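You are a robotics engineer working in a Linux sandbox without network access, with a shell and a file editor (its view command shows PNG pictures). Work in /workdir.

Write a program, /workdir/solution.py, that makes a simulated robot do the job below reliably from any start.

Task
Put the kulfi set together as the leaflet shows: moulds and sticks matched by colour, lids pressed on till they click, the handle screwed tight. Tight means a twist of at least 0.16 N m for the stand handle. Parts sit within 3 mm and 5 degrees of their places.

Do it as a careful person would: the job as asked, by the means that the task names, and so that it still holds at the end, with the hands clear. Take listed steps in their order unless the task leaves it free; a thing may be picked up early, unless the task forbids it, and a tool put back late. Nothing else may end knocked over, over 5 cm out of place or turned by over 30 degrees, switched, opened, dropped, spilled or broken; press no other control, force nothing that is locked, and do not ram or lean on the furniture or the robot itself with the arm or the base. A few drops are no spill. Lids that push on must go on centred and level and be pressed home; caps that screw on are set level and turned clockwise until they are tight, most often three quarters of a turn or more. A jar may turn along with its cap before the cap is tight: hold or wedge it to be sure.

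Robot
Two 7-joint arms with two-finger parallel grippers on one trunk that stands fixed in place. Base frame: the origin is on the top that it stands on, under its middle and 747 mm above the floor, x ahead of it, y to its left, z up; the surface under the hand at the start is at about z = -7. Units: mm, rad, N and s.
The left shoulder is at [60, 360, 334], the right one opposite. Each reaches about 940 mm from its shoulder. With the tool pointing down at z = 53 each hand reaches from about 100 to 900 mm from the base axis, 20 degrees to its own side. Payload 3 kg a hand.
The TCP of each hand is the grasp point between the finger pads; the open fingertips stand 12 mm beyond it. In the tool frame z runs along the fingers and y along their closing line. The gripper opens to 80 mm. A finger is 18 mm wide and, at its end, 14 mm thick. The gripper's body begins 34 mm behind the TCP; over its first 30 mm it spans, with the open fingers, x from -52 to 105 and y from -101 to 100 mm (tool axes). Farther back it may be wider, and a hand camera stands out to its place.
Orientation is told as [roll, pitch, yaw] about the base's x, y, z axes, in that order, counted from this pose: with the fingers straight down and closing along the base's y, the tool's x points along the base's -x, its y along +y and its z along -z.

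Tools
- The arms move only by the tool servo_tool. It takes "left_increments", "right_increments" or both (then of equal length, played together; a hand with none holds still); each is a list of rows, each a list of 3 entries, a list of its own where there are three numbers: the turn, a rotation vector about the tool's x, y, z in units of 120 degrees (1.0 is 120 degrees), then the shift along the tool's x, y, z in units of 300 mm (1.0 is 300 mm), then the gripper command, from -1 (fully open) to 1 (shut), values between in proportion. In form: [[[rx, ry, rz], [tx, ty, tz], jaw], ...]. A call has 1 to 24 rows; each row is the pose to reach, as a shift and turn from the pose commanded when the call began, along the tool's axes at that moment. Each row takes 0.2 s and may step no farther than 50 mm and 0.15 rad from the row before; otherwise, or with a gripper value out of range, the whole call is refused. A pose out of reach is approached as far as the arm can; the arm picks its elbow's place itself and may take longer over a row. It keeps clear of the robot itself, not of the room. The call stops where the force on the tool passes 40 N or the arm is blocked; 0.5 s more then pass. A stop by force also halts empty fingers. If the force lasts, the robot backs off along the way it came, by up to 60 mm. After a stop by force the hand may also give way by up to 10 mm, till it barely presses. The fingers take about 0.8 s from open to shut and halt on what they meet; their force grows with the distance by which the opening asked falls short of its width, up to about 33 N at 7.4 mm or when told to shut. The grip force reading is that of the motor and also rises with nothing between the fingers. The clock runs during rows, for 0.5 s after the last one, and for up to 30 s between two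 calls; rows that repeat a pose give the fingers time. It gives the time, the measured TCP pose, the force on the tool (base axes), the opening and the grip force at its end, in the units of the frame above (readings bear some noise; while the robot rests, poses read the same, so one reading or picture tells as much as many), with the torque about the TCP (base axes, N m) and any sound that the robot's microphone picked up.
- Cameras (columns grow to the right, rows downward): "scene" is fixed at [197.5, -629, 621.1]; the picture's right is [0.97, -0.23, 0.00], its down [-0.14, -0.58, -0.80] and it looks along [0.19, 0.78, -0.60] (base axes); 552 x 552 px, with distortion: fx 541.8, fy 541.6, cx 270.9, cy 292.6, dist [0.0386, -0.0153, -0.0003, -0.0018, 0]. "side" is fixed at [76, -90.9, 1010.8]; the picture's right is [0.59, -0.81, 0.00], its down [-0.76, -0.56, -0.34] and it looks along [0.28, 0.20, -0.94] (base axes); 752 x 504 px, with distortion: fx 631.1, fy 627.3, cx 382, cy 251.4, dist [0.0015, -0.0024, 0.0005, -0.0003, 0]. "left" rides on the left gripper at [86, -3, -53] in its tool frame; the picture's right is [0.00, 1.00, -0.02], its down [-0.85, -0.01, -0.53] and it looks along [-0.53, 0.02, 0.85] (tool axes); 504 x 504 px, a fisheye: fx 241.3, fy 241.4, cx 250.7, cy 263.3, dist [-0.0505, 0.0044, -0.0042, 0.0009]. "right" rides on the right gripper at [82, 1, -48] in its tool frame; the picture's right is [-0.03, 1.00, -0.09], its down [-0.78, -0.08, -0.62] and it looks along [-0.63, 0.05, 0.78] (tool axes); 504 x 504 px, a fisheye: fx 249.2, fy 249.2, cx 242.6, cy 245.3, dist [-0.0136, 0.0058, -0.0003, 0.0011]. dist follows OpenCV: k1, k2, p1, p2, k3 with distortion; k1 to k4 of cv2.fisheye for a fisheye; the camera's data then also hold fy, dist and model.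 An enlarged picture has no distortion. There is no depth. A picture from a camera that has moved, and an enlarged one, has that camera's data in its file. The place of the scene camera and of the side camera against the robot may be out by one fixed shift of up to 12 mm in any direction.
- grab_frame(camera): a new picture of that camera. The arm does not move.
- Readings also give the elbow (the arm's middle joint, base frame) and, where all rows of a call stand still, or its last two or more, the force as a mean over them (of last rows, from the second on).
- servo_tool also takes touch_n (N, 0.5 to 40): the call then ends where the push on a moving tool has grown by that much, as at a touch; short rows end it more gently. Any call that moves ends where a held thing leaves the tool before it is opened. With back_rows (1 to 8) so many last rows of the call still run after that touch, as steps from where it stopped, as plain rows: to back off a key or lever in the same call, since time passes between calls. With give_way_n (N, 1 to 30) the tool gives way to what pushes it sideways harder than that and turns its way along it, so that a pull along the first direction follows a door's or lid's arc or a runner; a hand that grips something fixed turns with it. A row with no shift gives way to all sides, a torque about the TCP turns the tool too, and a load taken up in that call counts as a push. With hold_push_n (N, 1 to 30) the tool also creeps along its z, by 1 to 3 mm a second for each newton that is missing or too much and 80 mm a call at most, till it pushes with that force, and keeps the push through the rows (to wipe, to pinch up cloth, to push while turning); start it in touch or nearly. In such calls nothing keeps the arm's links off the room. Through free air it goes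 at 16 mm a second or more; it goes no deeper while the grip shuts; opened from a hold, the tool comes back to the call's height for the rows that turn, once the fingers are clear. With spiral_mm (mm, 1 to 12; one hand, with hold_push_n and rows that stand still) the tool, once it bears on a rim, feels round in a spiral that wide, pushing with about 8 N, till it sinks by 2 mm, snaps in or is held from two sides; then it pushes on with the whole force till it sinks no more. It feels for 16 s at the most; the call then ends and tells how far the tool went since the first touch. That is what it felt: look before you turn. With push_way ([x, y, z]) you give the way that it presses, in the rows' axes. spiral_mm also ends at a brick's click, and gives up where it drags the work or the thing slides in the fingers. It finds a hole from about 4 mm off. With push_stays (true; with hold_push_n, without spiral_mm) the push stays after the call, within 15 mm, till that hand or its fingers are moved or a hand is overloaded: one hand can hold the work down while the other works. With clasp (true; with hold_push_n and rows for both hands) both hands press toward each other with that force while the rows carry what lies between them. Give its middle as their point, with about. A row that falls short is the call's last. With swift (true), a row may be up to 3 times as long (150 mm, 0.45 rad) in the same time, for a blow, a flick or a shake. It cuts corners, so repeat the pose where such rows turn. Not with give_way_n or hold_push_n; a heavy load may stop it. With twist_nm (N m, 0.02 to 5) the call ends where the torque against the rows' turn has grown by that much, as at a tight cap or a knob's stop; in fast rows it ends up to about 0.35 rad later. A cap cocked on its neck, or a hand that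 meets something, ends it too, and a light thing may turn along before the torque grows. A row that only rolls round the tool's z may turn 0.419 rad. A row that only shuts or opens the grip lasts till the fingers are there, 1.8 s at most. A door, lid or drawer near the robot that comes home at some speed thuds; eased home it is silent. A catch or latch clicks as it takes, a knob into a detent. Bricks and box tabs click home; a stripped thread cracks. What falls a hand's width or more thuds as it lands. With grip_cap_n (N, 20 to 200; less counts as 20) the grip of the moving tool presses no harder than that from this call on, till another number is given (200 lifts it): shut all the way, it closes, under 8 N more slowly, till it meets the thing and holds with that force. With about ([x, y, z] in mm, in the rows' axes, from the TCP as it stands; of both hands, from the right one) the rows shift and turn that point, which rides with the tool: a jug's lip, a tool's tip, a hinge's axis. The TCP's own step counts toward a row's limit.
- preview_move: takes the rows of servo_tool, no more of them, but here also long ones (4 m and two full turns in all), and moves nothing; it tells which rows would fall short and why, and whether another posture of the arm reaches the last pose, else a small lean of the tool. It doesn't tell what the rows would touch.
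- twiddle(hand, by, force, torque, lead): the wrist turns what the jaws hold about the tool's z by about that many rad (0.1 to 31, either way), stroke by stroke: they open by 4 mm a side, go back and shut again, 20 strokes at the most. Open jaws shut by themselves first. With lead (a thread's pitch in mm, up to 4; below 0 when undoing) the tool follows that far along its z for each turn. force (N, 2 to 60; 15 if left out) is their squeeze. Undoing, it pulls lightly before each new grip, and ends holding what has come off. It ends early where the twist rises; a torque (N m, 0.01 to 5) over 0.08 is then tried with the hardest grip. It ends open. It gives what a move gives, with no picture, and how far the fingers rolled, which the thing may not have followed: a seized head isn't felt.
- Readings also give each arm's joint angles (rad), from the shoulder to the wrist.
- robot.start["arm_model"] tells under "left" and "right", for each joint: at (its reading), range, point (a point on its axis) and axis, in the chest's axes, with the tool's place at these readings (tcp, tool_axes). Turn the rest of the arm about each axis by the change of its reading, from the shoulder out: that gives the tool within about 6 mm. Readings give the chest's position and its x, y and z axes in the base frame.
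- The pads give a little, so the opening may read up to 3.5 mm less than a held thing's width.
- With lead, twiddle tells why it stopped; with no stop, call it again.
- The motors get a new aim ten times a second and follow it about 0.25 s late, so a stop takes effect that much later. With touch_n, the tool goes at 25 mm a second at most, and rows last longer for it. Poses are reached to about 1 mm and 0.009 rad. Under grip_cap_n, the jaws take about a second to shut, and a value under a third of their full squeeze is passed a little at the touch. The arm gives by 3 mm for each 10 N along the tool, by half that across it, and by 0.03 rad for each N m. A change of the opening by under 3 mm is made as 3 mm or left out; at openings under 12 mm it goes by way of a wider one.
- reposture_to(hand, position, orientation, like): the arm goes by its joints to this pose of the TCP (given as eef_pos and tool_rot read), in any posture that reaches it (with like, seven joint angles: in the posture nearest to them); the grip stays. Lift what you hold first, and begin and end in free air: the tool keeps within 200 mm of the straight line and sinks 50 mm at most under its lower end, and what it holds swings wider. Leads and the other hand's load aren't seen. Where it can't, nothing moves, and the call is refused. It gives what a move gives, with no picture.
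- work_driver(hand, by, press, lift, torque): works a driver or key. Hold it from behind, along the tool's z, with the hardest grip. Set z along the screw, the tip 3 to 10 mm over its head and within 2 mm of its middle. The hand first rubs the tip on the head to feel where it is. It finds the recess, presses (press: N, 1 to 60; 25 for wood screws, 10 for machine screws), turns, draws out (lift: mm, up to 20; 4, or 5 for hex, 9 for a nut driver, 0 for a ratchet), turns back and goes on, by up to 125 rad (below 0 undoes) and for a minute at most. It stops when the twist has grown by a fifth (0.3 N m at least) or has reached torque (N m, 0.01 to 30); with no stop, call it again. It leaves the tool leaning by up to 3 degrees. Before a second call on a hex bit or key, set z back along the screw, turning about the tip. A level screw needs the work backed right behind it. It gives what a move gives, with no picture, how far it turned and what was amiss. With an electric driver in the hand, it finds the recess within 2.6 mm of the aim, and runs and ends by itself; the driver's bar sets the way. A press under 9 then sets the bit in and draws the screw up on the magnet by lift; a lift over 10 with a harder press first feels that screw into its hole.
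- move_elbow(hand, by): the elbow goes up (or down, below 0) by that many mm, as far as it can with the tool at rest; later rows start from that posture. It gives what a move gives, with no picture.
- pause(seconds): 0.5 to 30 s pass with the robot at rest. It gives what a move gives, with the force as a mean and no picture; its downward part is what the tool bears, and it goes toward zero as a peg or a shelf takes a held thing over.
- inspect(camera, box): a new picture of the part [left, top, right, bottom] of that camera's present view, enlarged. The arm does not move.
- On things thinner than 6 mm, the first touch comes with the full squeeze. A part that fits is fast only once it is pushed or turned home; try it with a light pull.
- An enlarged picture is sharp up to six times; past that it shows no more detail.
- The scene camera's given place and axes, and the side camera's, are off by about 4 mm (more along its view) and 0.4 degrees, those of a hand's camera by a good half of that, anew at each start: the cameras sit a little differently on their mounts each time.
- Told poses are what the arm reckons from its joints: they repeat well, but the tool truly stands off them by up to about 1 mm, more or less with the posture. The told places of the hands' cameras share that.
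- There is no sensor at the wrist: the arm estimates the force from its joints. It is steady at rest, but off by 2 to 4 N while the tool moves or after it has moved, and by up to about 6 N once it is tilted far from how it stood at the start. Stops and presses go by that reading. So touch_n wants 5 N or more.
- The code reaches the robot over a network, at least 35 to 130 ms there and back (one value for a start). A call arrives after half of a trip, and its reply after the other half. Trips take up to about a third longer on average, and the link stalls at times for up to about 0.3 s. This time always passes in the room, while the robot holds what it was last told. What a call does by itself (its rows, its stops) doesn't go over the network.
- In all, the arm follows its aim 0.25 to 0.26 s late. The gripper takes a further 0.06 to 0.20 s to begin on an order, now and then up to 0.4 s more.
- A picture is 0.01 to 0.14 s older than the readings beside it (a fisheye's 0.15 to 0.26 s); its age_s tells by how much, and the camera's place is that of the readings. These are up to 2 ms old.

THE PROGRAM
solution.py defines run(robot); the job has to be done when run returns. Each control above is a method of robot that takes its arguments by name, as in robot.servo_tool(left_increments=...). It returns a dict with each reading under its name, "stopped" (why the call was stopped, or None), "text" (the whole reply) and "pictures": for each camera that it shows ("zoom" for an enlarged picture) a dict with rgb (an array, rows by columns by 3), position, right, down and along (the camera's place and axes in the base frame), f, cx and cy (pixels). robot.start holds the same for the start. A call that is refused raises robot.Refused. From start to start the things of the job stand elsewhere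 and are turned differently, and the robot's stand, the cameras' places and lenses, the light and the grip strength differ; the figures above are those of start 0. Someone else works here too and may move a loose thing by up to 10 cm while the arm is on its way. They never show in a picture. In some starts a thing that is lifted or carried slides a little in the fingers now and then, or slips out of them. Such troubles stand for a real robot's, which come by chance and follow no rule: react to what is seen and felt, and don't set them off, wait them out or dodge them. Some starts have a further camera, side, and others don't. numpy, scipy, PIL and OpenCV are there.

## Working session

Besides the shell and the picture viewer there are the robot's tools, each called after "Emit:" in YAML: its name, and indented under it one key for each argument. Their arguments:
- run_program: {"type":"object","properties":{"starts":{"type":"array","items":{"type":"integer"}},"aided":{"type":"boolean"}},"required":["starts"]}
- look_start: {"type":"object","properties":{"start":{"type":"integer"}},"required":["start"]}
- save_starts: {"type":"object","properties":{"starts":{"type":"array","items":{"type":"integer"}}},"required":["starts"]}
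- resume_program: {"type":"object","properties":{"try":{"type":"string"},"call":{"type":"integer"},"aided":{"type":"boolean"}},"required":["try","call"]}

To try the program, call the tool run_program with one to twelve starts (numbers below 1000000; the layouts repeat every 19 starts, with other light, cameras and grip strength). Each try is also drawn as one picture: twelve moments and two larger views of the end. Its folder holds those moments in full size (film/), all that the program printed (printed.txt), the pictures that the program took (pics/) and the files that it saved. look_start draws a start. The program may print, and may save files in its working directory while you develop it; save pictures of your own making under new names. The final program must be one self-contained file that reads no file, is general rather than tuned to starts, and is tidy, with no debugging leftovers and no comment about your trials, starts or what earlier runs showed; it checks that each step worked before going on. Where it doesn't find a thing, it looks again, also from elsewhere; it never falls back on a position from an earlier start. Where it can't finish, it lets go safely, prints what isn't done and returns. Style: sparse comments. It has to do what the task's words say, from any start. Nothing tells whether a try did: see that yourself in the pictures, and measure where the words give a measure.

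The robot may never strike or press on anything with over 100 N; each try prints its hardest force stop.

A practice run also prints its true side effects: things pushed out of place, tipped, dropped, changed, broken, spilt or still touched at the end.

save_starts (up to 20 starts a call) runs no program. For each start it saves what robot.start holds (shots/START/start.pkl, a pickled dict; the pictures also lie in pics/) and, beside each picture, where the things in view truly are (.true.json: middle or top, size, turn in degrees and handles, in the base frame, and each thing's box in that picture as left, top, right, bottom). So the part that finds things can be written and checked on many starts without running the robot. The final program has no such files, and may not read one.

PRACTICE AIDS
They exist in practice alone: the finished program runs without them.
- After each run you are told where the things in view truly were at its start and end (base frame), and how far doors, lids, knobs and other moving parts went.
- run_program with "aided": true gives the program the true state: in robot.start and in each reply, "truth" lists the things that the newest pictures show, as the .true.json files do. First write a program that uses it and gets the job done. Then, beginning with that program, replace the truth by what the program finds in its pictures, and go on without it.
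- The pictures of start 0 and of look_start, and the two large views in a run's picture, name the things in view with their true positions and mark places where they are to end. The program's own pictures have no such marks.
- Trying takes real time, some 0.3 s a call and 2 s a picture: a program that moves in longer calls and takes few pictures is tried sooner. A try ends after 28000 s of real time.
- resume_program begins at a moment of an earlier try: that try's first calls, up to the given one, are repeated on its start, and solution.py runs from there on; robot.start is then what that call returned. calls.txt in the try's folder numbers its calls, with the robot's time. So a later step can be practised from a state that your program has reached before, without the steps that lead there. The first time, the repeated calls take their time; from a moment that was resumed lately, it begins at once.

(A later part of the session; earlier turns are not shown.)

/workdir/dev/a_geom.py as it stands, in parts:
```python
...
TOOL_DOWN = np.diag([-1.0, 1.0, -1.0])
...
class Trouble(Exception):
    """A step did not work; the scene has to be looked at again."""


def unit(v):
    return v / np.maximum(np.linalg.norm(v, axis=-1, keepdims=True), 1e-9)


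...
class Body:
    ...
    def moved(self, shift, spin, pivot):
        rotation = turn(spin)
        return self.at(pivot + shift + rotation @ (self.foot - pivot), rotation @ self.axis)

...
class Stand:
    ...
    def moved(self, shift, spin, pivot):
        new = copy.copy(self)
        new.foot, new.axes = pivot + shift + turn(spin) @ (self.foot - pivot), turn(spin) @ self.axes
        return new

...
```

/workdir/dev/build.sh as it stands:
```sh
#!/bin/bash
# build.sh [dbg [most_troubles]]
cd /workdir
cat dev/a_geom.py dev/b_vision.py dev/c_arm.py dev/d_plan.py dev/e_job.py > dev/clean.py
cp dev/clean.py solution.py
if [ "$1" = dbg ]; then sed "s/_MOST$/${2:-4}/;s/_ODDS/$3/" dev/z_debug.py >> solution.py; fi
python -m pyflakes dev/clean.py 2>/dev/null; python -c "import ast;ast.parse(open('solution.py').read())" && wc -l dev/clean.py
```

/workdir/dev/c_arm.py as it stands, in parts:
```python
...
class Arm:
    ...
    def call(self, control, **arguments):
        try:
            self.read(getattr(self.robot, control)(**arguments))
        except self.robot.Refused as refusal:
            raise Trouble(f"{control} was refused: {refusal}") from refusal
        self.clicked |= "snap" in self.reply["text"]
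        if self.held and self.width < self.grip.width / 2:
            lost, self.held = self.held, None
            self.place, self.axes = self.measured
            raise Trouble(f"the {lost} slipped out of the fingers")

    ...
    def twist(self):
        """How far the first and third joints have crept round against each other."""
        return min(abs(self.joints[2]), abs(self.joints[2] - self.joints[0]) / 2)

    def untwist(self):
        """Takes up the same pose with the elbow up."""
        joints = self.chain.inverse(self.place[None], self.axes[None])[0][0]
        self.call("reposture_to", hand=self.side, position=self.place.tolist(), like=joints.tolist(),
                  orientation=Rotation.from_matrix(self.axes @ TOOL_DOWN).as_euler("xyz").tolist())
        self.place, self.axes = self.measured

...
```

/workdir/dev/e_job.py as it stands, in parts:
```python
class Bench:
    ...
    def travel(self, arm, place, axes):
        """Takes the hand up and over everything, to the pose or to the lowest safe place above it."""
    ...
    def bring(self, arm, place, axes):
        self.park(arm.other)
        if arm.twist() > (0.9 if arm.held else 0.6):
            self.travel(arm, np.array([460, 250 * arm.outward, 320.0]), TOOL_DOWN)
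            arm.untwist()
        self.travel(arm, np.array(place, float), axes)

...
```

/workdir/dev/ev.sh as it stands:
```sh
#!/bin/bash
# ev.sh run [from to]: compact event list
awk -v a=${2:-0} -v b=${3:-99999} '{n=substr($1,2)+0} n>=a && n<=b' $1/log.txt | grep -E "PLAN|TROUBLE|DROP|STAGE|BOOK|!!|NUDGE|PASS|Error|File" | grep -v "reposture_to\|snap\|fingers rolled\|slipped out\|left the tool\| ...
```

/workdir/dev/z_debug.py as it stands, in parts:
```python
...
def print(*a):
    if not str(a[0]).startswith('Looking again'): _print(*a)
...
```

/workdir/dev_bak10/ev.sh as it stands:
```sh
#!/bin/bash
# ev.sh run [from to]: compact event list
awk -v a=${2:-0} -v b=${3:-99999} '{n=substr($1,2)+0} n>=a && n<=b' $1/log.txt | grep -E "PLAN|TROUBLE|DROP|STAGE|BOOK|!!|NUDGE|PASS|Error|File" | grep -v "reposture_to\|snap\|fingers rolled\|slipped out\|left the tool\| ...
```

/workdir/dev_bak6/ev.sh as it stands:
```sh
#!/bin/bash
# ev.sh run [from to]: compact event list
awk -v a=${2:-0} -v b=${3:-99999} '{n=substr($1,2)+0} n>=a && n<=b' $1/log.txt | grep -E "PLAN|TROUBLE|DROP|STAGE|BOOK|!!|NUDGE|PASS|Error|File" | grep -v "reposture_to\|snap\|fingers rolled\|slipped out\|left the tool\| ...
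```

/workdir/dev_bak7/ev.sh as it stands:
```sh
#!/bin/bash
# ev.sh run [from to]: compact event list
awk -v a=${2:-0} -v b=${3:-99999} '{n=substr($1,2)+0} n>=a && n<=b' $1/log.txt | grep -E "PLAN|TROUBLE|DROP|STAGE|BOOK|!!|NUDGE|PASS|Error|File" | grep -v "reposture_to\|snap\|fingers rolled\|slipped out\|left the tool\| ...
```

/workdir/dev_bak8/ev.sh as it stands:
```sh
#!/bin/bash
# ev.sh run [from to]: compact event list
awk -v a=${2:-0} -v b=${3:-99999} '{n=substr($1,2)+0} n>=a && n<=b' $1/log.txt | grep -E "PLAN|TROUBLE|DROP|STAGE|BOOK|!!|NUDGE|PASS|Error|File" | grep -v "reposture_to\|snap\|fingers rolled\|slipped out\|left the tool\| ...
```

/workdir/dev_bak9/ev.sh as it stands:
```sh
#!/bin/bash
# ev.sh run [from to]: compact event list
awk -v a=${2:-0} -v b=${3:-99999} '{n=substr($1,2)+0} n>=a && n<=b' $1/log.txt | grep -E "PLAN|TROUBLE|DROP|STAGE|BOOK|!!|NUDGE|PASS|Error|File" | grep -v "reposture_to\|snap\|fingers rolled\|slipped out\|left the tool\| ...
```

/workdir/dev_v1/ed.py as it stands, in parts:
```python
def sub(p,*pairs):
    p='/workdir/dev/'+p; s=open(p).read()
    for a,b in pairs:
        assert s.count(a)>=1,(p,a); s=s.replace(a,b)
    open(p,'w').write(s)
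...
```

View /workdir/runs/028_start1002/film.png

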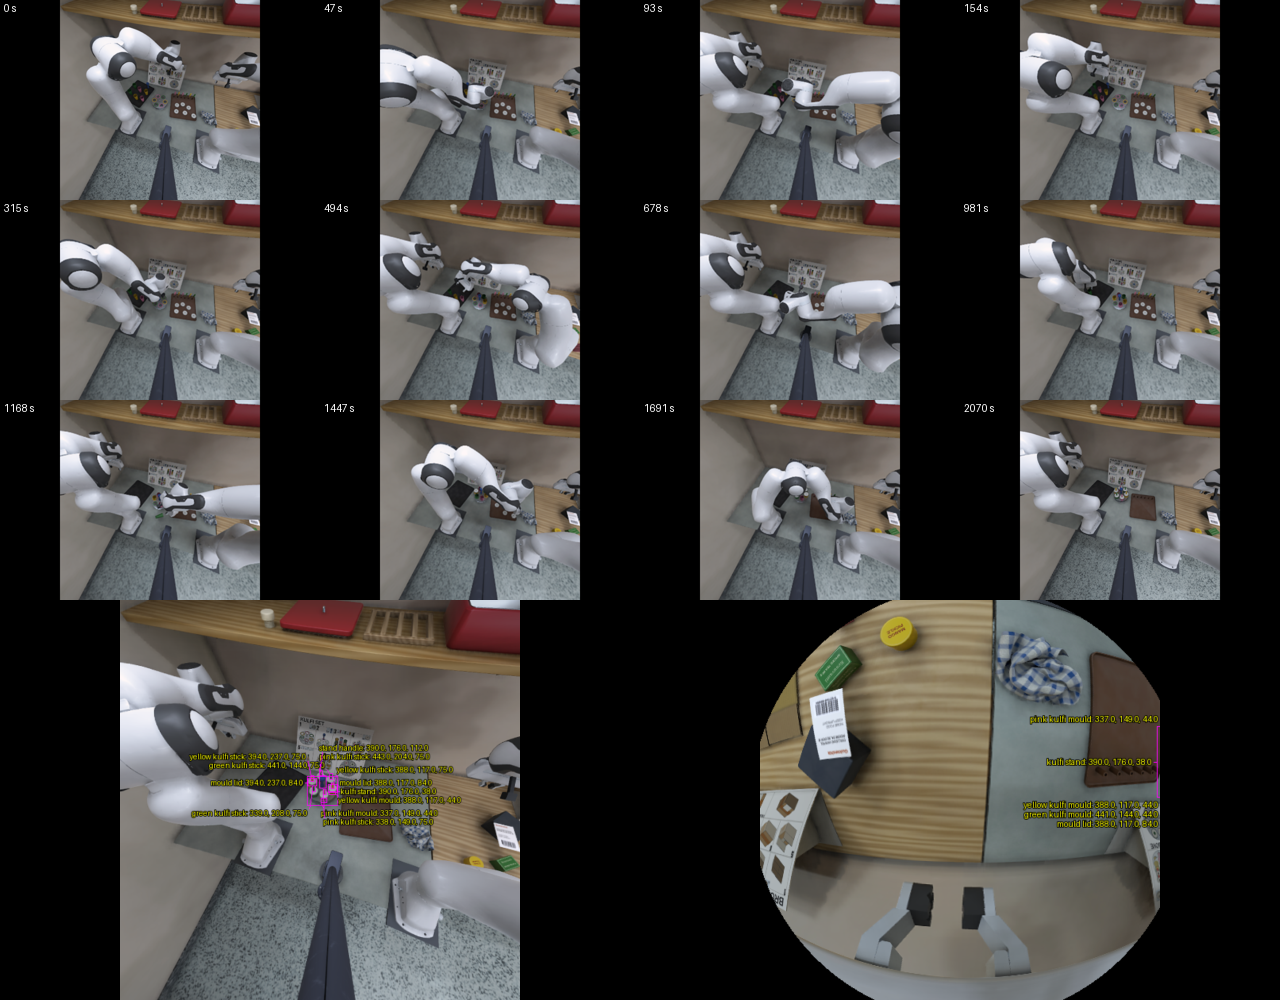

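```bash
cd /workdir && cat > /tmp/w.py <<'EOF'
import sys; sys.path.insert(0,'/workdir/dev')
from ed import sub
sub('e_job.py',("""        if arm.twist() > (0.9 if arm.held else 0.6):
            self.travel(arm, np.array([460, 250 * arm.outward, 320.0]), TOOL_DOWN)
            arm.untwist()
""","""        for ahead, aside in ((460, 250), (500, 130), (480, 10)):
            if arm.twist() > (0.7 if arm.held else 0.6):
                self.travel(arm, np.array([ahead, aside * arm.outward, 320.0]), TOOL_DOWN)
                with suppress(Refusal):
                    arm.untwist()
"""))
sub('a_geom.py',('''the scene has to be looked at again."""
''','''the scene has to be looked at again."""


class Refusal(Trouble):
    """The robot declined a call, and nothing moved."""
'''))
sub('c_arm.py',('raise Trouble(f"{control} was refused','raise Refusal(f"{control} was refused'))
EOF
python /tmp/w.py; dev/build.sh dbg 16; ls runs/028_start1004/pics | head -5; ls runs/028_start1004/film; cat runs/028_start1004/printed.txt
```

```text
2016 dev/clean.py
000_left.json
000_left.png
000_right.json
000_right.png
000_scene.json
00_0s.png
01_38s.png
02_98s.png
03_143s.png
04_204s.png
05_399s.png
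06_619s.png
07_855s.png
08_1053s.png
09_1230s.png
10_1517s.png
11_1683s.png
Looking again: the right arm did not get there (stopped in row 22 (right hand): the force on the tool passed its limit at 40 N (the readings are from after the stop); the commanded pose is now the measured one).
The kulfi set is assembled.
```

View /workdir/runs/028_start1004/film.png

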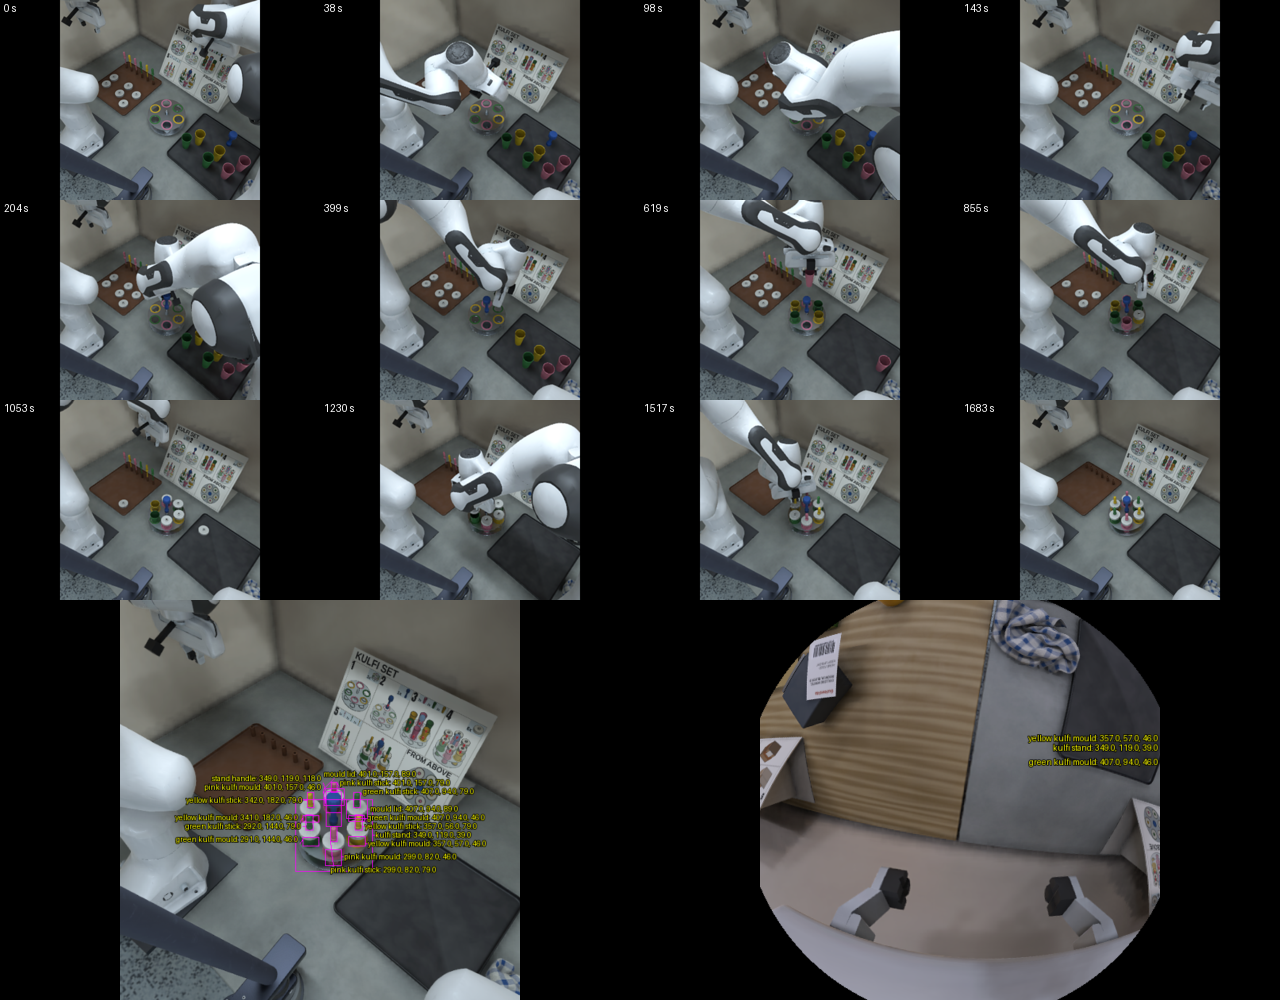

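Emit:
run_program:
  starts: [1002,1004,1008,170,171,172,173,174]
  aided: true

```text
start 1002: the program ran to its end; ended at 1871 s after 1173 calls; force stops 0; side effects: none; picture: runs/032_start1002/film.png
truly, at the start (base frame, mm): kulfi stand middle [305.0, 163.0, 38.0], turned -81.0 degrees; yellow kulfi mould middle [360.0, 347.0, 41.0], turned -11.0 degrees; yellow kulfi stick middle [439.0, -12.0, 56.0], turned -79.0 degrees; green kulfi mould middle [302.0, 520.0, 41.0], turned 154.0 degrees; green kulfi stick middle [453.0, -93.0, 56.0], turned -79.0 degrees; pink kulfi mould middle [267.0, 353.0, 41.0], turned 146.0 degrees; pink kulfi stick middle [430.0, 28.0, 56.0], turned -79.0 degrees; yellow kulfi mould middle [264.0, 428.0, 41.0], turned 137.0 degrees; yellow kulfi stick middle [461.0, -132.0, 56.0], turned -79.0 degrees; green kulfi mould middle [396.0, 510.0, 41.0], turned 99.0 degrees; green kulfi stick middle [467.0, -174.0, 56.0], turned -79.0 degrees; pink kulfi mould middle [368.0, 432.0, 41.0], turned 157.0 degrees; pink kulfi stick middle [445.0, -53.0, 56.0], turned -79.0 degrees; stand handle middle [455.0, 366.0, 46.0], turned -133.0 degrees; mould lid middle [366.0, -86.0, 9.0], turned -90.0 degrees; mould lid middle [263.0, -38.0, 9.0], turned -95.0 degrees
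truly, at the end (base frame, mm): kulfi stand middle [309.0, 167.0, 38.0], turned -95.0 degrees; yellow kulfi mould middle [303.0, 107.0, 44.0], turned -57.0 degrees; yellow kulfi stick middle [304.0, 107.0, 75.0], turned -102.0 degrees; green kulfi mould middle [357.0, 133.0, 44.0], turned 91.0 degrees; green kulfi stick middle [358.0, 133.0, 75.0], turned -83.0 degrees; pink kulfi mould middle [255.0, 143.0, 44.0], turned -122.0 degrees; pink kulfi stick middle [363.0, 193.0, 75.0], turned -73.0 degrees; yellow kulfi mould middle [315.0, 227.0, 44.0], turned 63.0 degrees; yellow kulfi stick middle [314.0, 227.0, 75.0], turned -86.0 degrees; green kulfi mould middle [260.0, 202.0, 44.0], turned 45.0 degrees; green kulfi stick middle [260.0, 202.0, 75.0], turned 8.0 degrees; pink kulfi mould middle [363.0, 193.0, 44.0], turned 125.0 degrees; pink kulfi stick middle [255.0, 143.0, 75.0], turned 57.0 degrees; stand handle middle [309.0, 167.0, 112.0], turned 46.0 degrees; mould lid middle [315.0, 227.0, 84.0], turned -7.0 degrees; mould lid middle [303.0, 107.0, 84.0], turned -103.0 degrees
The kulfi set is assembled.
calls 1173 time 1871.3

start 1004: the program ran to its end; ended at 1653 s after 977 calls; force stops 0; side effects: none; picture: runs/032_start1004/film.png
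truly, at the start (base frame, mm): kulfi stand middle [349.0, 120.0, 39.0], turned -83.0 degrees; yellow kulfi mould middle [314.0, -173.0, 42.0], turned -150.0 degrees; yellow kulfi stick middle [507.0, 499.0, 59.0], turned -93.0 degrees; green kulfi mould middle [260.0, -151.0, 42.0], turned 21.0 degrees; green kulfi stick middle [503.0, 412.0, 59.0], turned -93.0 degrees; pink kulfi mould middle [267.0, -234.0, 42.0], turned -57.0 degrees; pink kulfi stick middle [510.0, 543.0, 59.0], turned -93.0 degrees; yellow kulfi mould middle [332.0, -72.0, 42.0], turned 90.0 degrees; yellow kulfi stick middle [502.0, 368.0, 59.0], turned -93.0 degrees; green kulfi mould middle [283.0, -35.0, 42.0], turned -104.0 degrees; green kulfi stick middle [499.0, 325.0, 59.0], turned -93.0 degrees; pink kulfi mould middle [332.0, -270.0, 42.0], turned 84.0 degrees; pink kulfi stick middle [505.0, 455.0, 59.0], turned -93.0 degrees; stand handle middle [408.0, -186.0, 47.0], turned 149.0 degrees; mould lid middle [397.0, 424.0, 9.0], turned 100.0 degrees; mould lid middle [336.0, 535.0, 9.0], turned -84.0 degrees
truly, at the end (base frame, mm): kulfi stand middle [349.0, 120.0, 39.0], turned -84.0 degrees; yellow kulfi mould middle [356.0, 57.0, 46.0], turned 91.0 degrees; yellow kulfi stick middle [356.0, 57.0, 79.0], turned 172.0 degrees; green kulfi mould middle [292.0, 145.0, 46.0], turned 176.0 degrees; green kulfi stick middle [407.0, 92.0, 79.0], turned -36.0 degrees; pink kulfi mould middle [402.0, 157.0, 46.0], turned -116.0 degrees; pink kulfi stick middle [402.0, 156.0, 79.0], turned -114.0 degrees; yellow kulfi mould middle [343.0, 183.0, 46.0], turned 180.0 degrees; yellow kulfi stick middle [343.0, 183.0, 79.0], turned 27.0 degrees; green kulfi mould middle [407.0, 93.0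, 46.0], turned -112.0 degrees; green kulfi stick middle [292.0, 145.0, 79.0], turned 103.0 degrees; pink kulfi mould middle [298.0, 83.0, 46.0], turned -74.0 degrees; pink kulfi stick middle [298.0, 83.0, 79.0], turned 143.0 degrees; stand handle middle [349.0, 120.0, 118.0], turned 114.0 degrees; mould lid middle [407.0, 93.0, 89.0], turned 100.0 degrees; mould lid middle [402.0, 157.0, 89.0], turned -113.0 degrees
The kulfi set is assembled.
calls 977 time 1652.8

start 1008: the program ran to its end; ended at 1516 s after 910 calls; force stops 0; side effects: none; picture: runs/032_start1008/film.png
truly, at the start (base frame, mm): kulfi stand middle [282.0, 198.0, 41.0], turned 96.0 degrees; yellow kulfi mould middle [253.0, 457.0, 45.0], turned -45.0 degrees; yellow kulfi stick middle [462.0, -22.0, 62.0], turned -89.0 degrees; green kulfi mould middle [343.0, 555.0, 45.0], turned 39.0 degrees; green kulfi stick middle [461.0, -114.0, 62.0], turned -89.0 degrees; pink kulfi mould middle [375.0, 441.0, 45.0], turned 137.0 degrees; pink kulfi stick middle [459.0, 24.0, 62.0], turned -89.0 degrees; yellow kulfi mould middle [341.0, 364.0, 45.0], turned -132.0 degrees; yellow kulfi stick middle [464.0, -159.0, 62.0], turned -89.0 degrees; green kulfi mould middle [283.0, 379.0, 45.0], turned 61.0 degrees; green kulfi stick middle [466.0, -208.0, 62.0], turned -89.0 degrees; pink kulfi mould middle [284.0, 546.0, 45.0], turned 127.0 degrees; pink kulfi stick middle [461.0, -69.0, 62.0], turned -89.0 degrees; stand handle middle [465.0, 431.0, 50.0], turned -21.0 degrees; mould lid middle [383.0, -102.0, 9.0], turned -92.0 degrees; mould lid middle [268.0, -6.0, 9.0], turned 84.0 degrees
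truly, at the end (base frame, mm): kulfi stand middle [282.0, 198.0, 41.0], turned 96.0 degrees; yellow kulfi mould middle [276.0, 267.0, 49.0], turned -53.0 degrees; yellow kulfi stick middle [288.0, 130.0, 83.0], turned -77.0 degrees; green kulfi mould middle [344.0, 172.0, 49.0], turned -66.0 degrees; green kulfi stick middle [220.0, 225.0, 83.0], turned -12.0 degrees; pink kulfi mould middle [337.0, 238.0, 49.0], turned 115.0 degrees; pink kulfi stick middle [228.0, 159.0, 83.0], turned 48.0 degrees; yellow kulfi mould middle [289.0, 130.0, 49.0], turned 99.0 degrees; yellow kulfi stick middle [276.0, 266.0, 83.0], turned -15.0 degrees; green kulfi mould middle [220.0, 226.0, 49.0], turned 39.0 degrees; green kulfi stick middle [344.0, 172.0, 83.0], turned -94.0 degrees; pink kulfi mould middle [228.0, 159.0, 49.0], turned -30.0 degrees; pink kulfi stick middle [337.0, 239.0, 83.0], turned -131.0 degrees; stand handle middle [282.0, 198.0, 125.0], turned 120.0 degrees; mould lid middle [228.0, 159.0, 94.0], turned 67.0 degrees; mould lid middle [337.0, 238.0, 94.0], turned 32.0 degrees
The kulfi set is assembled.
calls 910 time 1515.7

start 170: the program ran to its end; ended at 1498 s after 867 calls; force stops 0; side effects: none; picture: runs/032_start170/film.png
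truly, at the start (base frame, mm): kulfi stand middle [340.0, 130.0, 44.0], turned -99.0 degrees; yellow kulfi mould middle [269.0, 384.0, 47.0], turned -133.0 degrees; yellow kulfi stick middle [487.0, -82.0, 64.0], turned -89.0 degrees; green kulfi mould middle [302.0, 476.0, 47.0], turned -79.0 degrees; green kulfi stick middle [490.0, -173.0, 64.0], turned -89.0 degrees; pink kulfi mould middle [294.0, 319.0, 47.0], turned 90.0 degrees; pink kulfi stick middle [486.0, -34.0, 64.0], turned -89.0 degrees; yellow kulfi mould middle [370.0, 467.0, 47.0], turned -12.0 degrees; yellow kulfi stick middle [491.0, -220.0, 64.0], turned -89.0 degrees; green kulfi mould middle [360.0, 324.0, 47.0], turned 142.0 degrees; green kulfi stick middle [491.0, -268.0, 64.0], turned -89.0 degrees; pink kulfi mould middle [377.0, 382.0, 47.0], turned 105.0 degrees; pink kulfi stick middle [488.0, -128.0, 64.0], turned -89.0 degrees; stand handle middle [467.0, 346.0, 52.0], turned -154.0 degrees; mould lid middle [401.0, -164.0, 12.0], turned -129.0 degrees; mould lid middle [274.0, -73.0, 12.0], turned 164.0 degrees
truly, at the end (base frame, mm): kulfi stand middle [339.0, 129.0, 44.0], turned -99.0 degrees; yellow kulfi mould middle [351.0, 195.0, 51.0], turned -154.0 degrees; yellow kulfi stick middle [328.0, 63.0, 86.0], turned -116.0 degrees; green kulfi mould middle [288.0, 172.0, 51.0], turned 115.0 degrees; green kulfi stick middle [289.0, 172.0, 86.0], turned 49.0 degrees; pink kulfi mould middle [276.0, 105.0, 51.0], turned -99.0 degrees; pink kulfi stick middle [276.0, 106.0, 86.0], turned 124.0 degrees; yellow kulfi mould middle [328.0, 63.0, 51.0], turned -94.0 degrees; yellow kulfi stick middle [350.0, 196.0, 86.0], turned -23.0 degrees; green kulfi mould middle [392.0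, 86.0, 51.0], turned 104.0 degrees; green kulfi stick middle [392.0, 87.0, 86.0], turned -113.0 degrees; pink kulfi mould middle [402.0, 153.0, 51.0], turned 159.0 degrees; pink kulfi stick middle [403.0, 153.0, 86.0], turned -87.0 degrees; stand handle middle [339.0, 129.0, 127.0], turned 92.0 degrees; mould lid middle [351.0, 195.0, 96.0], turned -104.0 degrees; mould lid middle [392.0, 86.0, 96.0], turned -137.0 degrees
The kulfi set is assembled.
calls 867 time 1498.1

start 171: the program ran to its end; ended at 1460 s after 866 calls; force stops 0; side effects: none; picture: runs/032_start171/film.png
truly, at the start (base frame, mm): kulfi stand middle [300.0, 173.0, 35.0], turned -106.0 degrees; yellow kulfi mould middle [272.0, 309.0, 38.0], turned -29.0 degrees; yellow kulfi stick middle [455.0, -49.0, 53.0], turned -94.0 degrees; green kulfi mould middle [385.0, 516.0, 38.0], turned 75.0 degrees; green kulfi stick middle [451.0, -135.0, 53.0], turned -94.0 degrees; pink kulfi mould middle [252.0, 530.0, 38.0], turned -145.0 degrees; pink kulfi stick middle [459.0, -8.0, 53.0], turned -94.0 degrees; yellow kulfi mould middle [263.0, 432.0, 38.0], turned -12.0 degrees; yellow kulfi stick middle [448.0, -175.0, 53.0], turned -94.0 degrees; green kulfi mould middle [361.0, 348.0, 38.0], turned -81.0 degrees; green kulfi stick middle [445.0, -219.0, 53.0], turned -94.0 degrees; pink kulfi mould middle [412.0, 418.0, 38.0], turned 82.0 degrees; pink kulfi stick middle [454.0, -91.0, 53.0], turned -94.0 degrees; stand handle middle [465.0, 389.0, 43.0], turned 29.0 degrees; mould lid middle [347.0, -88.0, 5.0], turned -54.0 degrees; mould lid middle [260.0, -33.0, 5.0], turned -8.0 degrees
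truly, at the end (base frame, mm): kulfi stand middle [300.0, 173.0, 35.0], turned -106.0 degrees; yellow kulfi mould middle [282.0, 114.0, 41.0], turned -131.0 degrees; yellow kulfi stick middle [317.0, 233.0, 73.0], turned -78.0 degrees; green kulfi mould middle [343.0, 128.0, 41.0], turned -37.0 degrees; green kulfi stick middle [343.0, 128.0, 73.0], turned -110.0 degrees; pink kulfi mould middle [240.0, 157.0, 41.0], turned 80.0 degrees; pink kulfi stick middle [360.0, 189.0, 73.0], turned -90.0 degrees; yellow kulfi mould middle [316.0, 232.0, 41.0], turned -20.0 degrees; yellow kulfi stick middle [282.0, 114.0, 73.0], turned 109.0 degrees; green kulfi mould middle [256.0, 217.0, 41.0], turned 137.0 degrees; green kulfi stick middle [257.0, 217.0, 73.0], turned -32.0 degrees; pink kulfi mould middle [360.0, 188.0, 41.0], turned 45.0 degrees; pink kulfi stick middle [240.0, 158.0, 73.0], turned 30.0 degrees; stand handle middle [300.0, 173.0, 111.0], turned -152.0 degrees; mould lid middle [256.0, 217.0, 82.0], turned 13.0 degrees; mould lid middle [316.0, 232.0, 82.0], turned -24.0 degrees
The kulfi set is assembled.
calls 866 time 1460.0

start 172: the program ran to its end; ended at 1471 s after 874 calls; force stops 0; side effects: none; picture: runs/032_start172/film.png
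truly, at the start (base frame, mm): kulfi stand middle [282.0, 198.0, 41.0], turned 96.0 degrees; yellow kulfi mould middle [253.0, 457.0, 45.0], turned -45.0 degrees; yellow kulfi stick middle [462.0, -22.0, 62.0], turned -89.0 degrees; green kulfi mould middle [343.0, 555.0, 45.0], turned 39.0 degrees; green kulfi stick middle [461.0, -114.0, 62.0], turned -89.0 degrees; pink kulfi mould middle [375.0, 441.0, 45.0], turned 137.0 degrees; pink kulfi stick middle [459.0, 24.0, 62.0], turned -89.0 degrees; yellow kulfi mould middle [341.0, 364.0, 45.0], turned -132.0 degrees; yellow kulfi stick middle [464.0, -159.0, 62.0], turned -89.0 degrees; green kulfi mould middle [283.0, 379.0, 45.0], turned 61.0 degrees; green kulfi stick middle [466.0, -208.0, 62.0], turned -89.0 degrees; pink kulfi mould middle [284.0, 546.0, 45.0], turned 127.0 degrees; pink kulfi stick middle [461.0, -69.0, 62.0], turned -89.0 degrees; stand handle middle [465.0, 431.0, 50.0], turned -21.0 degrees; mould lid middle [383.0, -102.0, 9.0], turned -92.0 degrees; mould lid middle [268.0, -6.0, 9.0], turned 84.0 degrees
truly, at the end (base frame, mm): kulfi stand middle [282.0, 198.0, 41.0], turned 95.0 degrees; yellow kulfi mould middle [275.0, 265.0, 49.0], turned -52.0 degrees; yellow kulfi stick middle [276.0, 265.0, 83.0], turned -11.0 degrees; green kulfi mould middle [344.0, 170.0, 49.0], turned -65.0 degrees; green kulfi stick middle [344.0, 169.0, 83.0], turned -31.0 degrees; pink kulfi mould middle [338.0, 237.0, 49.0], turned 115.0 degrees; pink kulfi stick middle [227.0, 159.0, 83.0], turned -60.0 degrees; yellow kulfi mould middle [289.0, 131.0, 49.0], turned 93.0 degrees; yellow kulfi stick middle [288.0, 130.0, 83.0], turned -82.0 degrees; green kulfi mould middle [220.0, 226.0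, 49.0], turned 36.0 degrees; green kulfi stick middle [220.0, 226.0, 83.0], turned 5.0 degrees; pink kulfi mould middle [227.0, 158.0, 49.0], turned -28.0 degrees; pink kulfi stick middle [338.0, 237.0, 83.0], turned -68.0 degrees; stand handle middle [282.0, 198.0, 125.0], turned 120.0 degrees; mould lid middle [275.0, 265.0, 94.0], turned 15.0 degrees; mould lid middle [338.0, 237.0, 94.0], turned 92.0 degrees
The kulfi set is assembled.
calls 874 time 1470.6

start 173: the program ran to its end; ended at 1357 s after 845 calls; force stops 0; side effects: none; picture: runs/032_start173/film.png
truly, at the start (base frame, mm): kulfi stand middle [389.0, 212.0, 46.0], turned -69.0 degrees; yellow kulfi mould middle [406.0, 463.0, 48.0], turned -60.0 degrees; yellow kulfi stick middle [446.0, -23.0, 66.0], turned -89.0 degrees; green kulfi mould middle [310.0, 484.0, 48.0], turned -74.0 degrees; green kulfi stick middle [448.0, -117.0, 66.0], turned -89.0 degrees; pink kulfi mould middle [277.0, 568.0, 48.0], turned -70.0 degrees; pink kulfi stick middle [445.0, 24.0, 66.0], turned -89.0 degrees; yellow kulfi mould middle [315.0, 391.0, 48.0], turned -79.0 degrees; yellow kulfi stick middle [449.0, -165.0, 66.0], turned -89.0 degrees; green kulfi mould middle [378.0, 579.0, 48.0], turned -92.0 degrees; green kulfi stick middle [450.0, -212.0, 66.0], turned -89.0 degrees; pink kulfi mould middle [380.0, 376.0, 48.0], turned -131.0 degrees; pink kulfi stick middle [447.0, -70.0, 66.0], turned -89.0 degrees; stand handle middle [485.0, 441.0, 54.0], turned -81.0 degrees; mould lid middle [326.0, -91.0, 13.0], turned -115.0 degrees; mould lid middle [235.0, -7.0, 13.0], turned 151.0 degrees
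truly, at the end (base frame, mm): kulfi stand middle [389.0, 212.0, 46.0], turned -69.0 degrees; yellow kulfi mould middle [413.0, 147.0, 53.0], turned -99.0 degrees; yellow kulfi stick middle [366.0, 276.0, 88.0], turned -52.0 degrees; green kulfi mould middle [457.0, 202.0, 53.0], turned -44.0 degrees; green kulfi stick middle [458.0, 202.0, 88.0], turned -113.0 degrees; pink kulfi mould middle [346.0, 159.0, 53.0], turned 72.0 degrees; pink kulfi stick middle [347.0, 159.0, 88.0], turned 68.0 degrees; yellow kulfi mould middle [366.0, 276.0, 53.0], turned -171.0 degrees; yellow kulfi stick middle [413.0, 147.0, 88.0], turned -67.0 degrees; green kulfi mould middle [322.0, 222.0, 53.0], turned 115.0 degrees; green kulfi stick middle [323.0, 222.0, 88.0], turned 7.0 degrees; pink kulfi mould middle [432.0, 265.0, 53.0], turned -124.0 degrees; pink kulfi stick middle [433.0, 265.0, 88.0], turned -44.0 degrees; stand handle middle [389.0, 212.0, 130.0], turned 59.0 degrees; mould lid middle [432.0, 265.0, 99.0], turned -49.0 degrees; mould lid middle [457.0, 202.0, 99.0], turned 174.0 degrees
The kulfi set is assembled.
calls 845 time 1356.9

start 174: the program ran to its end; ended at 1424 s after 847 calls; force stops 0; side effects: none; picture: runs/032_start174/film.png
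truly, at the start (base frame, mm): kulfi stand middle [322.0, 139.0, 33.0], turned -73.0 degrees; yellow kulfi mould middle [290.0, 348.0, 36.0], turned -11.0 degrees; yellow kulfi stick middle [444.0, -68.0, 51.0], turned -90.0 degrees; green kulfi mould middle [366.0, 334.0, 36.0], turned 129.0 degrees; green kulfi stick middle [442.0, -151.0, 51.0], turned -90.0 degrees; pink kulfi mould middle [401.0, 451.0, 36.0], turned -125.0 degrees; pink kulfi stick middle [443.0, -28.0, 51.0], turned -90.0 degrees; yellow kulfi mould middle [344.0, 528.0, 36.0], turned -57.0 degrees; yellow kulfi stick middle [443.0, -191.0, 51.0], turned -90.0 degrees; green kulfi mould middle [331.0, 396.0, 36.0], turned 33.0 degrees; green kulfi stick middle [444.0, -234.0, 51.0], turned -90.0 degrees; pink kulfi mould middle [408.0, 524.0, 36.0], turned 121.0 degrees; pink kulfi stick middle [443.0, -108.0, 51.0], turned -90.0 degrees; stand handle middle [477.0, 383.0, 41.0], turned 0.0 degrees; mould lid middle [346.0, -111.0, 4.0], turned -14.0 degrees; mould lid middle [274.0, -25.0, 4.0], turned -118.0 degrees
truly, at the end (base frame, mm): kulfi stand middle [322.0, 138.0, 33.0], turned -75.0 degrees; yellow kulfi mould middle [307.0, 195.0, 40.0], turned 176.0 degrees; yellow kulfi stick middle [338.0, 79.0, 70.0], turned -75.0 degrees; green kulfi mould middle [263.0, 153.0, 40.0], turned 67.0 degrees; green kulfi stick middle [381.0, 121.0, 70.0], turned -77.0 degrees; pink kulfi mould middle [280.0, 94.0, 40.0], turned 160.0 degrees; pink kulfi stick middle [364.0, 181.0, 70.0], turned -69.0 degrees; yellow kulfi mould middle [338.0, 79.0, 40.0], turned -114.0 degrees; yellow kulfi stick middle [307.0, 196.0, 70.0], turned -66.0 degrees; green kulfi mould middle [381.0, 122.0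, 40.0], turned -60.0 degrees; green kulfi stick middle [264.0, 153.0, 70.0], turned 30.0 degrees; pink kulfi mould middle [364.0, 181.0, 40.0], turned 90.0 degrees; pink kulfi stick middle [281.0, 94.0, 70.0], turned -144.0 degrees; stand handle middle [322.0, 138.0, 108.0], turned -108.0 degrees; mould lid middle [364.0, 181.0, 80.0], turned 38.0 degrees; mould lid middle [307.0, 195.0, 80.0], turned -104.0 degrees
The kulfi set is assembled.
calls 847 time 1423.5
```

```bash
cd /workdir; for s in 1002; do echo == $s; dev/ev.sh runs/032_start$s | cut -c1-200 | head -70; done; for s in 1004 1008 170 171 172 173 174; do echo == $s; grep -E "TROUBLE|reposture" runs/032_start$s/log.txt | cut -c1-200; done
```

```text
== 1002
126 PLAN blue-handle [453 366 1] left lean0 cost1.3/0.0
159 BOOK blue-handle home
159 PLAN yellow-mould [359 346 1] left lean12 cost0.8/0.2
193 BOOK yellow-mould home
193 PLAN pink-mould [368 431 1] left lean12 cost0.4/0.2
225 BOOK pink-mould home
225 PLAN pink-mould [267 352 1] right lean48 cost2.9/1.4
249  ['right (row 2: the arm would meet the other arm; short by 9 mm and 0.157 rad)', [-0.105, -0.412, -0.578,
250 TROUBLE the right arm did not get there (out of reach)
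338  ['right (row 2: the arm would meet the other arm; short by 22 mm and 0 rad)', [-0.199, -0.393, -0.489, 2.
345  ['right (row 1: the arm would meet the other arm; short by 14 mm and 0 rad)', [-0.199, -0.393, -0.489, 2.
345 TROUBLE the right arm did not get there (out of reach)
433 STAGE pink-mould [240 61 -0]
444 PLAN pink-mould [239 61 -3] right lean0 cost4.8/0.0
481 BOOK pink-mould home
481 PLAN green-mould [396 509 1] left lean0 cost4.6/0.0
492 TROUBLE the green-mould is not where it was
551 BOOK green-mould loose [ 33 224 -2] tilt0
551 PLAN green-mould [348 450 1] left lean24 cost5.4/0.4
571 STAGE green-mould [192 51 -0]
580 PLAN green-mould [192 50 -3] right lean12 cost0.5/0.2
618 BOOK green-mould home
618 PLAN green-mould [301 520 1] left lean24 cost5.3/0.4
655 PLAN yellow-mould [263 427 1] left lean-48 cost7.1/1.3
689 BOOK yellow-mould home
689 PLAN white-lid [ 274 -129 1] left lean0 cost0.5/0.0
725 BOOK white-lid home
725 PLAN white-lid [262 -40 1] left lean0 cost0.5/0.0
760 PLAN white-lid [334 -29 1] left lean0 cost0.6/0.1
795 PLAN white-lid [363 -88 1] right lean0 cost0.6/0.0
835 PLAN white-lid [ 346 -156 1] right lean0 cost1.4/0.1
870 PLAN white-lid [ 273 -218 1] left lean0 cost9.5/0.9
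898 STAGE white-lid [212 67 -0]
907 PLAN white-lid [212 66 -3] right lean0 cost4.0/0.1
948 BOOK white-lid home
948 PLAN yellow-stick [437 -13 1] left lean0 cost0.1/0.0
987 BOOK yellow-stick home
987 PLAN pink-stick [428 25 1] right lean0 cost0.0/0.0
1026 BOOK pink-stick home
1026 PLAN yellow-stick [ 458 -130 1] right lean0 cost0.1/0.1
1059 BOOK yellow-stick home
1059 PLAN green-stick [452 -94 1] left lean0 cost0.0/0.0
1097 BOOK green-stick home
1097 PLAN green-stick [ 465 -174 1] right lean0 cost0.1/0.0
1135 PLAN pink-stick [442 -55 1] right lean0 cost0.3/0.0
1169 BOOK pink-stick home
== 1004
[211 418s] TROUBLE the yellow mould is not where it was
== 1008
== 170
== 171
== 172
== 173
== 174
```

```bash
cd /workdir && python - <<'EOF'
for run in ('028_start1004','028_start1002'):
    L=[l.split() for l in open(f'runs/{run}/calls.txt')]
    s=''.join({'servo_tool':'s','pause':'p','grab_frame':'G','inspect':'i','twiddle':'T','reposture_to':'R'}.get(l[3],'?') for l in L if len(l)>3 and l[0].isdigit())
    import re
    print(run,[(m.start(),m.end(),L[m.start()][1]) for m in re.finditer(r'(s+pG){4,}',s)])
    for m in re.finditer(r'(s+pG){4,}',s): print(s[max(0,m.start()-60):m.start()],'|',m.group(0))
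EOF
```

```text
028_start1004 [(93, 135, '131.5'), (903, 951, '1525.3')]
ssspGissspGissspGissssssssspGissspGissspGissspGissspGissspGi | ssspGssspGssspGsssssspGssspGssspGssssssspG
ssssssspGiiisspiiiissssspGisssspGispissssssspGisspiissssspGi | ssssssssssspGssspGssspGssssssspGssspGssspGsssspG
028_start1002 [(93, 132, '125.4'), (279, 370, '504.9'), (428, 514, '714.6'), (640, 685, '1044.7'), (700, 759, '1168.2')]
ssspGissspGisssspGisssssssspGissspGissspGissspGissspGissspGi | ssspGssspGssspGsssssspGssspGssspGsssspG
iisssspGisssspGisspisssssssspGisspiisssspGisssssssssspGisspi | ssssssssssspGssspGssspGssssssspGssspGssspGssspGssspGssspGssspGsssssspGssspGssspGssspGsssspG
pGiiissspGiiisspiiissspGiiissspGiiisspiiiisssspiiiisssspiiii | sssssssspGssspGssspGsssssspGssspGssspGssspGssspGssspGssspGsssssspGssspGssspGssspGssspG
sspGisspiisssspGissssspGispisssssssspGisspisssssssssssssspGi | sssspGssspGssspGssssssspGssspGssspGsssssssspG
sssspGssspGssspGssssssspGssspGssspGsssssssspGisssspGisssspGi | ssssspGsssssssssssspGssspGssspGsssssspGssspGssspGsssssssspG
```

```bash
cd /workdir && sed -n 898,916p runs/028_start1004/calls.txt | tr '\n' ';'; echo; grep -n twiddle runs/032_start1002/calls.txt; grep -E "twiddle" runs/032_start1002/log.txt | cut -c1-250; ls runs/028_start1004/pics | tail -5; cp dev/clean.py solution.py && cat >> solution.py <<'EOF'

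def run(robot):
    print(robot.start['text'][:1100])
    for c in ('scene','right'): robot.grab_frame(camera=c)
EOF
```

```text
898 1518.6 s servo_tool;899 1520.1 s servo_tool;900 1521.9 s servo_tool;901 1523.1 s pause;902 1523.2 s grab_frame;903 1523.7 s inspect;904 1525.3 s servo_tool;905 1530.3 s servo_tool;906 1532.5 s servo_tool;907 1533.4 s servo_tool;908 1534.2 s servo_tool;909 1539.0 s servo_tool;910 1540.2 s servo_tool;911 1541.1 s servo_tool;912 1545.3 s servo_tool;913 1546.1 s servo_tool;914 1547.7 s servo_tool;915 1548.9 s pause;916 1549.0 s grab_frame;
153:153 237.9 s twiddle
154:154 290.7 s twiddle
155:155 318.0 s twiddle
[153 238s]   !! twiddle  ['fingers rolled: 12.008']
[154 291s]   !! twiddle  ['fingers rolled: 12.008']
[155 318s]   !! twiddle the twist at the wrist rose to the torque asked for ['fingers rolled: 3.491']
983_right.png
992_left.json
992_left.png
997_left.json
997_left.png
```

Emit:
resume_program:
  try: "028_start1004"
  call: 909

```text
start 1004: the program ran to its end; ended at 1539 s after 2 calls; force stops 1, the hardest at 40 N; side effects: none; picture: runs/033_start1004/film.png
truly, at the start (base frame, mm): kulfi stand middle [349.0, 120.0, 39.0], turned -83.0 degrees; yellow kulfi mould middle [314.0, -173.0, 42.0], turned -150.0 degrees; yellow kulfi stick middle [507.0, 499.0, 59.0], turned -93.0 degrees; green kulfi mould middle [260.0, -151.0, 42.0], turned 21.0 degrees; green kulfi stick middle [503.0, 412.0, 59.0], turned -93.0 degrees; pink kulfi mould middle [267.0, -234.0, 42.0], turned -57.0 degrees; pink kulfi stick middle [510.0, 543.0, 59.0], turned -93.0 degrees; yellow kulfi mould middle [332.0, -72.0, 42.0], turned 90.0 degrees; yellow kulfi stick middle [502.0, 368.0, 59.0], turned -93.0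 degrees; green kulfi mould middle [283.0, -35.0, 42.0], turned -104.0 degrees; green kulfi stick middle [499.0, 325.0, 59.0], turned -93.0 degrees; pink kulfi mould middle [332.0, -270.0, 42.0], turned 84.0 degrees; pink kulfi stick middle [505.0, 455.0, 59.0], turned -93.0 degrees; stand handle middle [408.0, -186.0, 47.0], turned 149.0 degrees; mould lid middle [397.0, 424.0, 9.0], turned 100.0 degrees; mould lid middle [336.0, 535.0, 9.0], turned -84.0 degrees
truly, at the end (base frame, mm): kulfi stand middle [349.0, 119.0, 39.0], turned -83.0 degrees; yellow kulfi mould middle [341.0, 182.0, 46.0], turned -22.0 degrees; yellow kulfi stick middle [357.0, 56.0, 79.0], turned 113.0 degrees; green kulfi mould middle [291.0, 144.0, 46.0], turned 171.0 degrees; green kulfi stick middle [407.0, 94.0, 79.0], turned -71.0 degrees; pink kulfi mould middle [401.0, 157.0, 46.0], turned -116.0 degrees; pink kulfi stick middle [401.0, 157.0, 79.0], turned -106.0 degrees; yellow kulfi mould middle [357.0, 57.0, 46.0], turned 23.0 degrees; yellow kulfi stick middle [342.0, 182.0, 79.0], turned -161.0 degrees; green kulfi mould middle [407.0, 94.0, 46.0], turned -112.0 degrees; green kulfi stick middle [499.0, 325.0, 59.0], turned -93.0 degrees; pink kulfi mould middle [299.0, 82.0, 46.0], turned -71.0 degrees; pink kulfi stick middle [299.0, 82.0, 79.0], turned 158.0 degrees; stand handle middle [349.0, 119.0, 118.0], turned 114.0 degrees; mould lid middle [407.0, 94.0, 89.0], turned 40.0 degrees; mould lid middle [401.0, 157.0, 89.0], turned -114.0 degrees
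time: 1539.0
left_eef_pos: [415.1, 583.5, 300.2]
left_tool_rot: [-0.002, 0.002, -0.003]
left_contact_force: [0.4, -0.9, -0.2]
left_moment: [0.06, 0.06, 0.0]
left_width: 16.2
left_gripper_force: 0.0
left_joint angles: [-0.311, -0.358, -0.243, 2.525, -0.101, 0.969, -0.483]
left_elbow: [20.1, 368.0, 657.9]
right_eef_pos: [639.8, -250.6, 297.3]
right_tool_rot: [-0.166, 0.023, 1.374]
right_contact_force: [0.4, -1.1, 0.4]
right_moment: [-0.05, 0.07, -0.03]
right_width: 18.1
right_gripper_force: 0.0
right_joint angles: [0.127, 0.093, 0.079, 2.086, -0.126, 0.822, -1.091]
right_elbow: [168.9, -338.9, 640.9]
right joints allow a turn about the tool's z of: [3.142, -2.443]
chest position: [-0.0, -0.1, 334.0]
chest axes: [[1.0, 0.0001, 0.0], [-0.0001, 1.0, 0.0], [0.0, 0.0, 1.0]]
stops so far: 1, the hardest at 40 N
stopped in row 22 (right hand): the force on the tool passed its limit at 40 N (the readings are from after the stop); the commanded pose is now the measured one
```

```bash
cd /workdir; ls shots | head -30 | tr '\n' ' '; sed -n 1,60p dev/b_vision.py
```

```text
0 1 10 11 12 13 14 15 16 17 18 2 3 4 5 6 7 8 9 # Hue, its tolerance and the least saturation, after white balance.
HUES = {"pink": (340, 22, 0.17), "yellow": (46, 12, 0.3), "green": (128, 36, 0.17), "blue": (218, 16, 0.4)}
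# Typical shifts and turns by which a camera's mount, and a told pose of the arm, are off.
MOUNT_ERROR = np.repeat([2.5, 0.006], 3)
POSE_ERROR = np.repeat([0.4, 0.0012], 3)
QUALITY = itemgetter(1)


def sample(image, pixels):
    flat = pixels.reshape(-1, 2).astype(np.float32)
    grid = np.pad(flat, ((0, -len(flat) % 512), (0, 0))).reshape(-1, 512, 2)
    if not grid.size:
        return np.zeros(pixels.shape[:-1] + image.shape[2:], np.float32)
    values = cv2.remap(image, grid, None, cv2.INTER_LINEAR, borderMode=cv2.BORDER_REPLICATE)
    return values.reshape((-1,) + image.shape[2:])[:len(flat)].reshape(pixels.shape[:-1] + image.shape[2:])


class Camera:
    """A lens, pinhole or fisheye, at a place. The columns of `axes` are right, down and along."""

    def __init__(self, picture, position, axes):
        self.position, self.axes = position, axes
        self.focal = np.array([picture["f"], picture.get("fy", picture["f"])], float)
        self.middle = np.array([picture["cx"], picture["cy"]], float)
        self.fisheye = picture["dist"] if picture.get("model") == "fisheye" else None
        self.size = np.array(picture["rgb"].shape[1::-1])

    def bend(self, angle):
        if self.fisheye is None:
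            return np.tan(np.minimum(angle, 1.5))
        return angle * np.polyval(np.r_[self.fisheye[::-1], 1], angle ** 2)

    def project(self, points):
        local = (points - self.position) @ self.axes
        radius = np.maximum(np.hypot(local[..., 0], local[..., 1]), 1e-9)
        gain = self.bend(np.arctan2(radius, local[..., 2])) / radius
        return self.middle + self.focal * local[..., :2] * gain[..., None]

    def rays(self, pixels):
        flat = (pixels - self.middle) / self.focal
        angles = np.linspace(0, 1.5, 600)
        angle = np.interp(np.linalg.norm(flat, axis=-1), self.bend(angles), angles)[..., None]
        return np.concatenate([unit(flat) * np.sin(angle), np.cos(angle)], axis=-1) @ self.axes.T


class View(Camera):
    """A hand camera's picture. `grey` is the colour that white has in it."""

    def __init__(self, picture, position, axes, tool, opening, grey):
        super().__init__(picture, position, axes)
        self.tool, self.opening, self.colour_blind = tool, opening, False
        raw = picture["rgb"].astype(np.float32)
        self.rgb = cv2.GaussianBlur(raw * (grey.mean() / grey).astype(np.float32), (0, 0), 0.8)
        self.free = self.free_pixels(raw)

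    def free_pixels(self, raw):
        """1 where the picture shows anything, 0 along its dark border."""
        _, patches = cv2.connectedComponents((cv2.blur(raw.max(2), (5, 5)) < 6).astype(np.uint8))
        corners = patches[[0, 0, -1, -1], [0, -1, 0, -1]]
        lit = (~np.isin(patches, corners[corners > 0])).astype(np.uint8)
```

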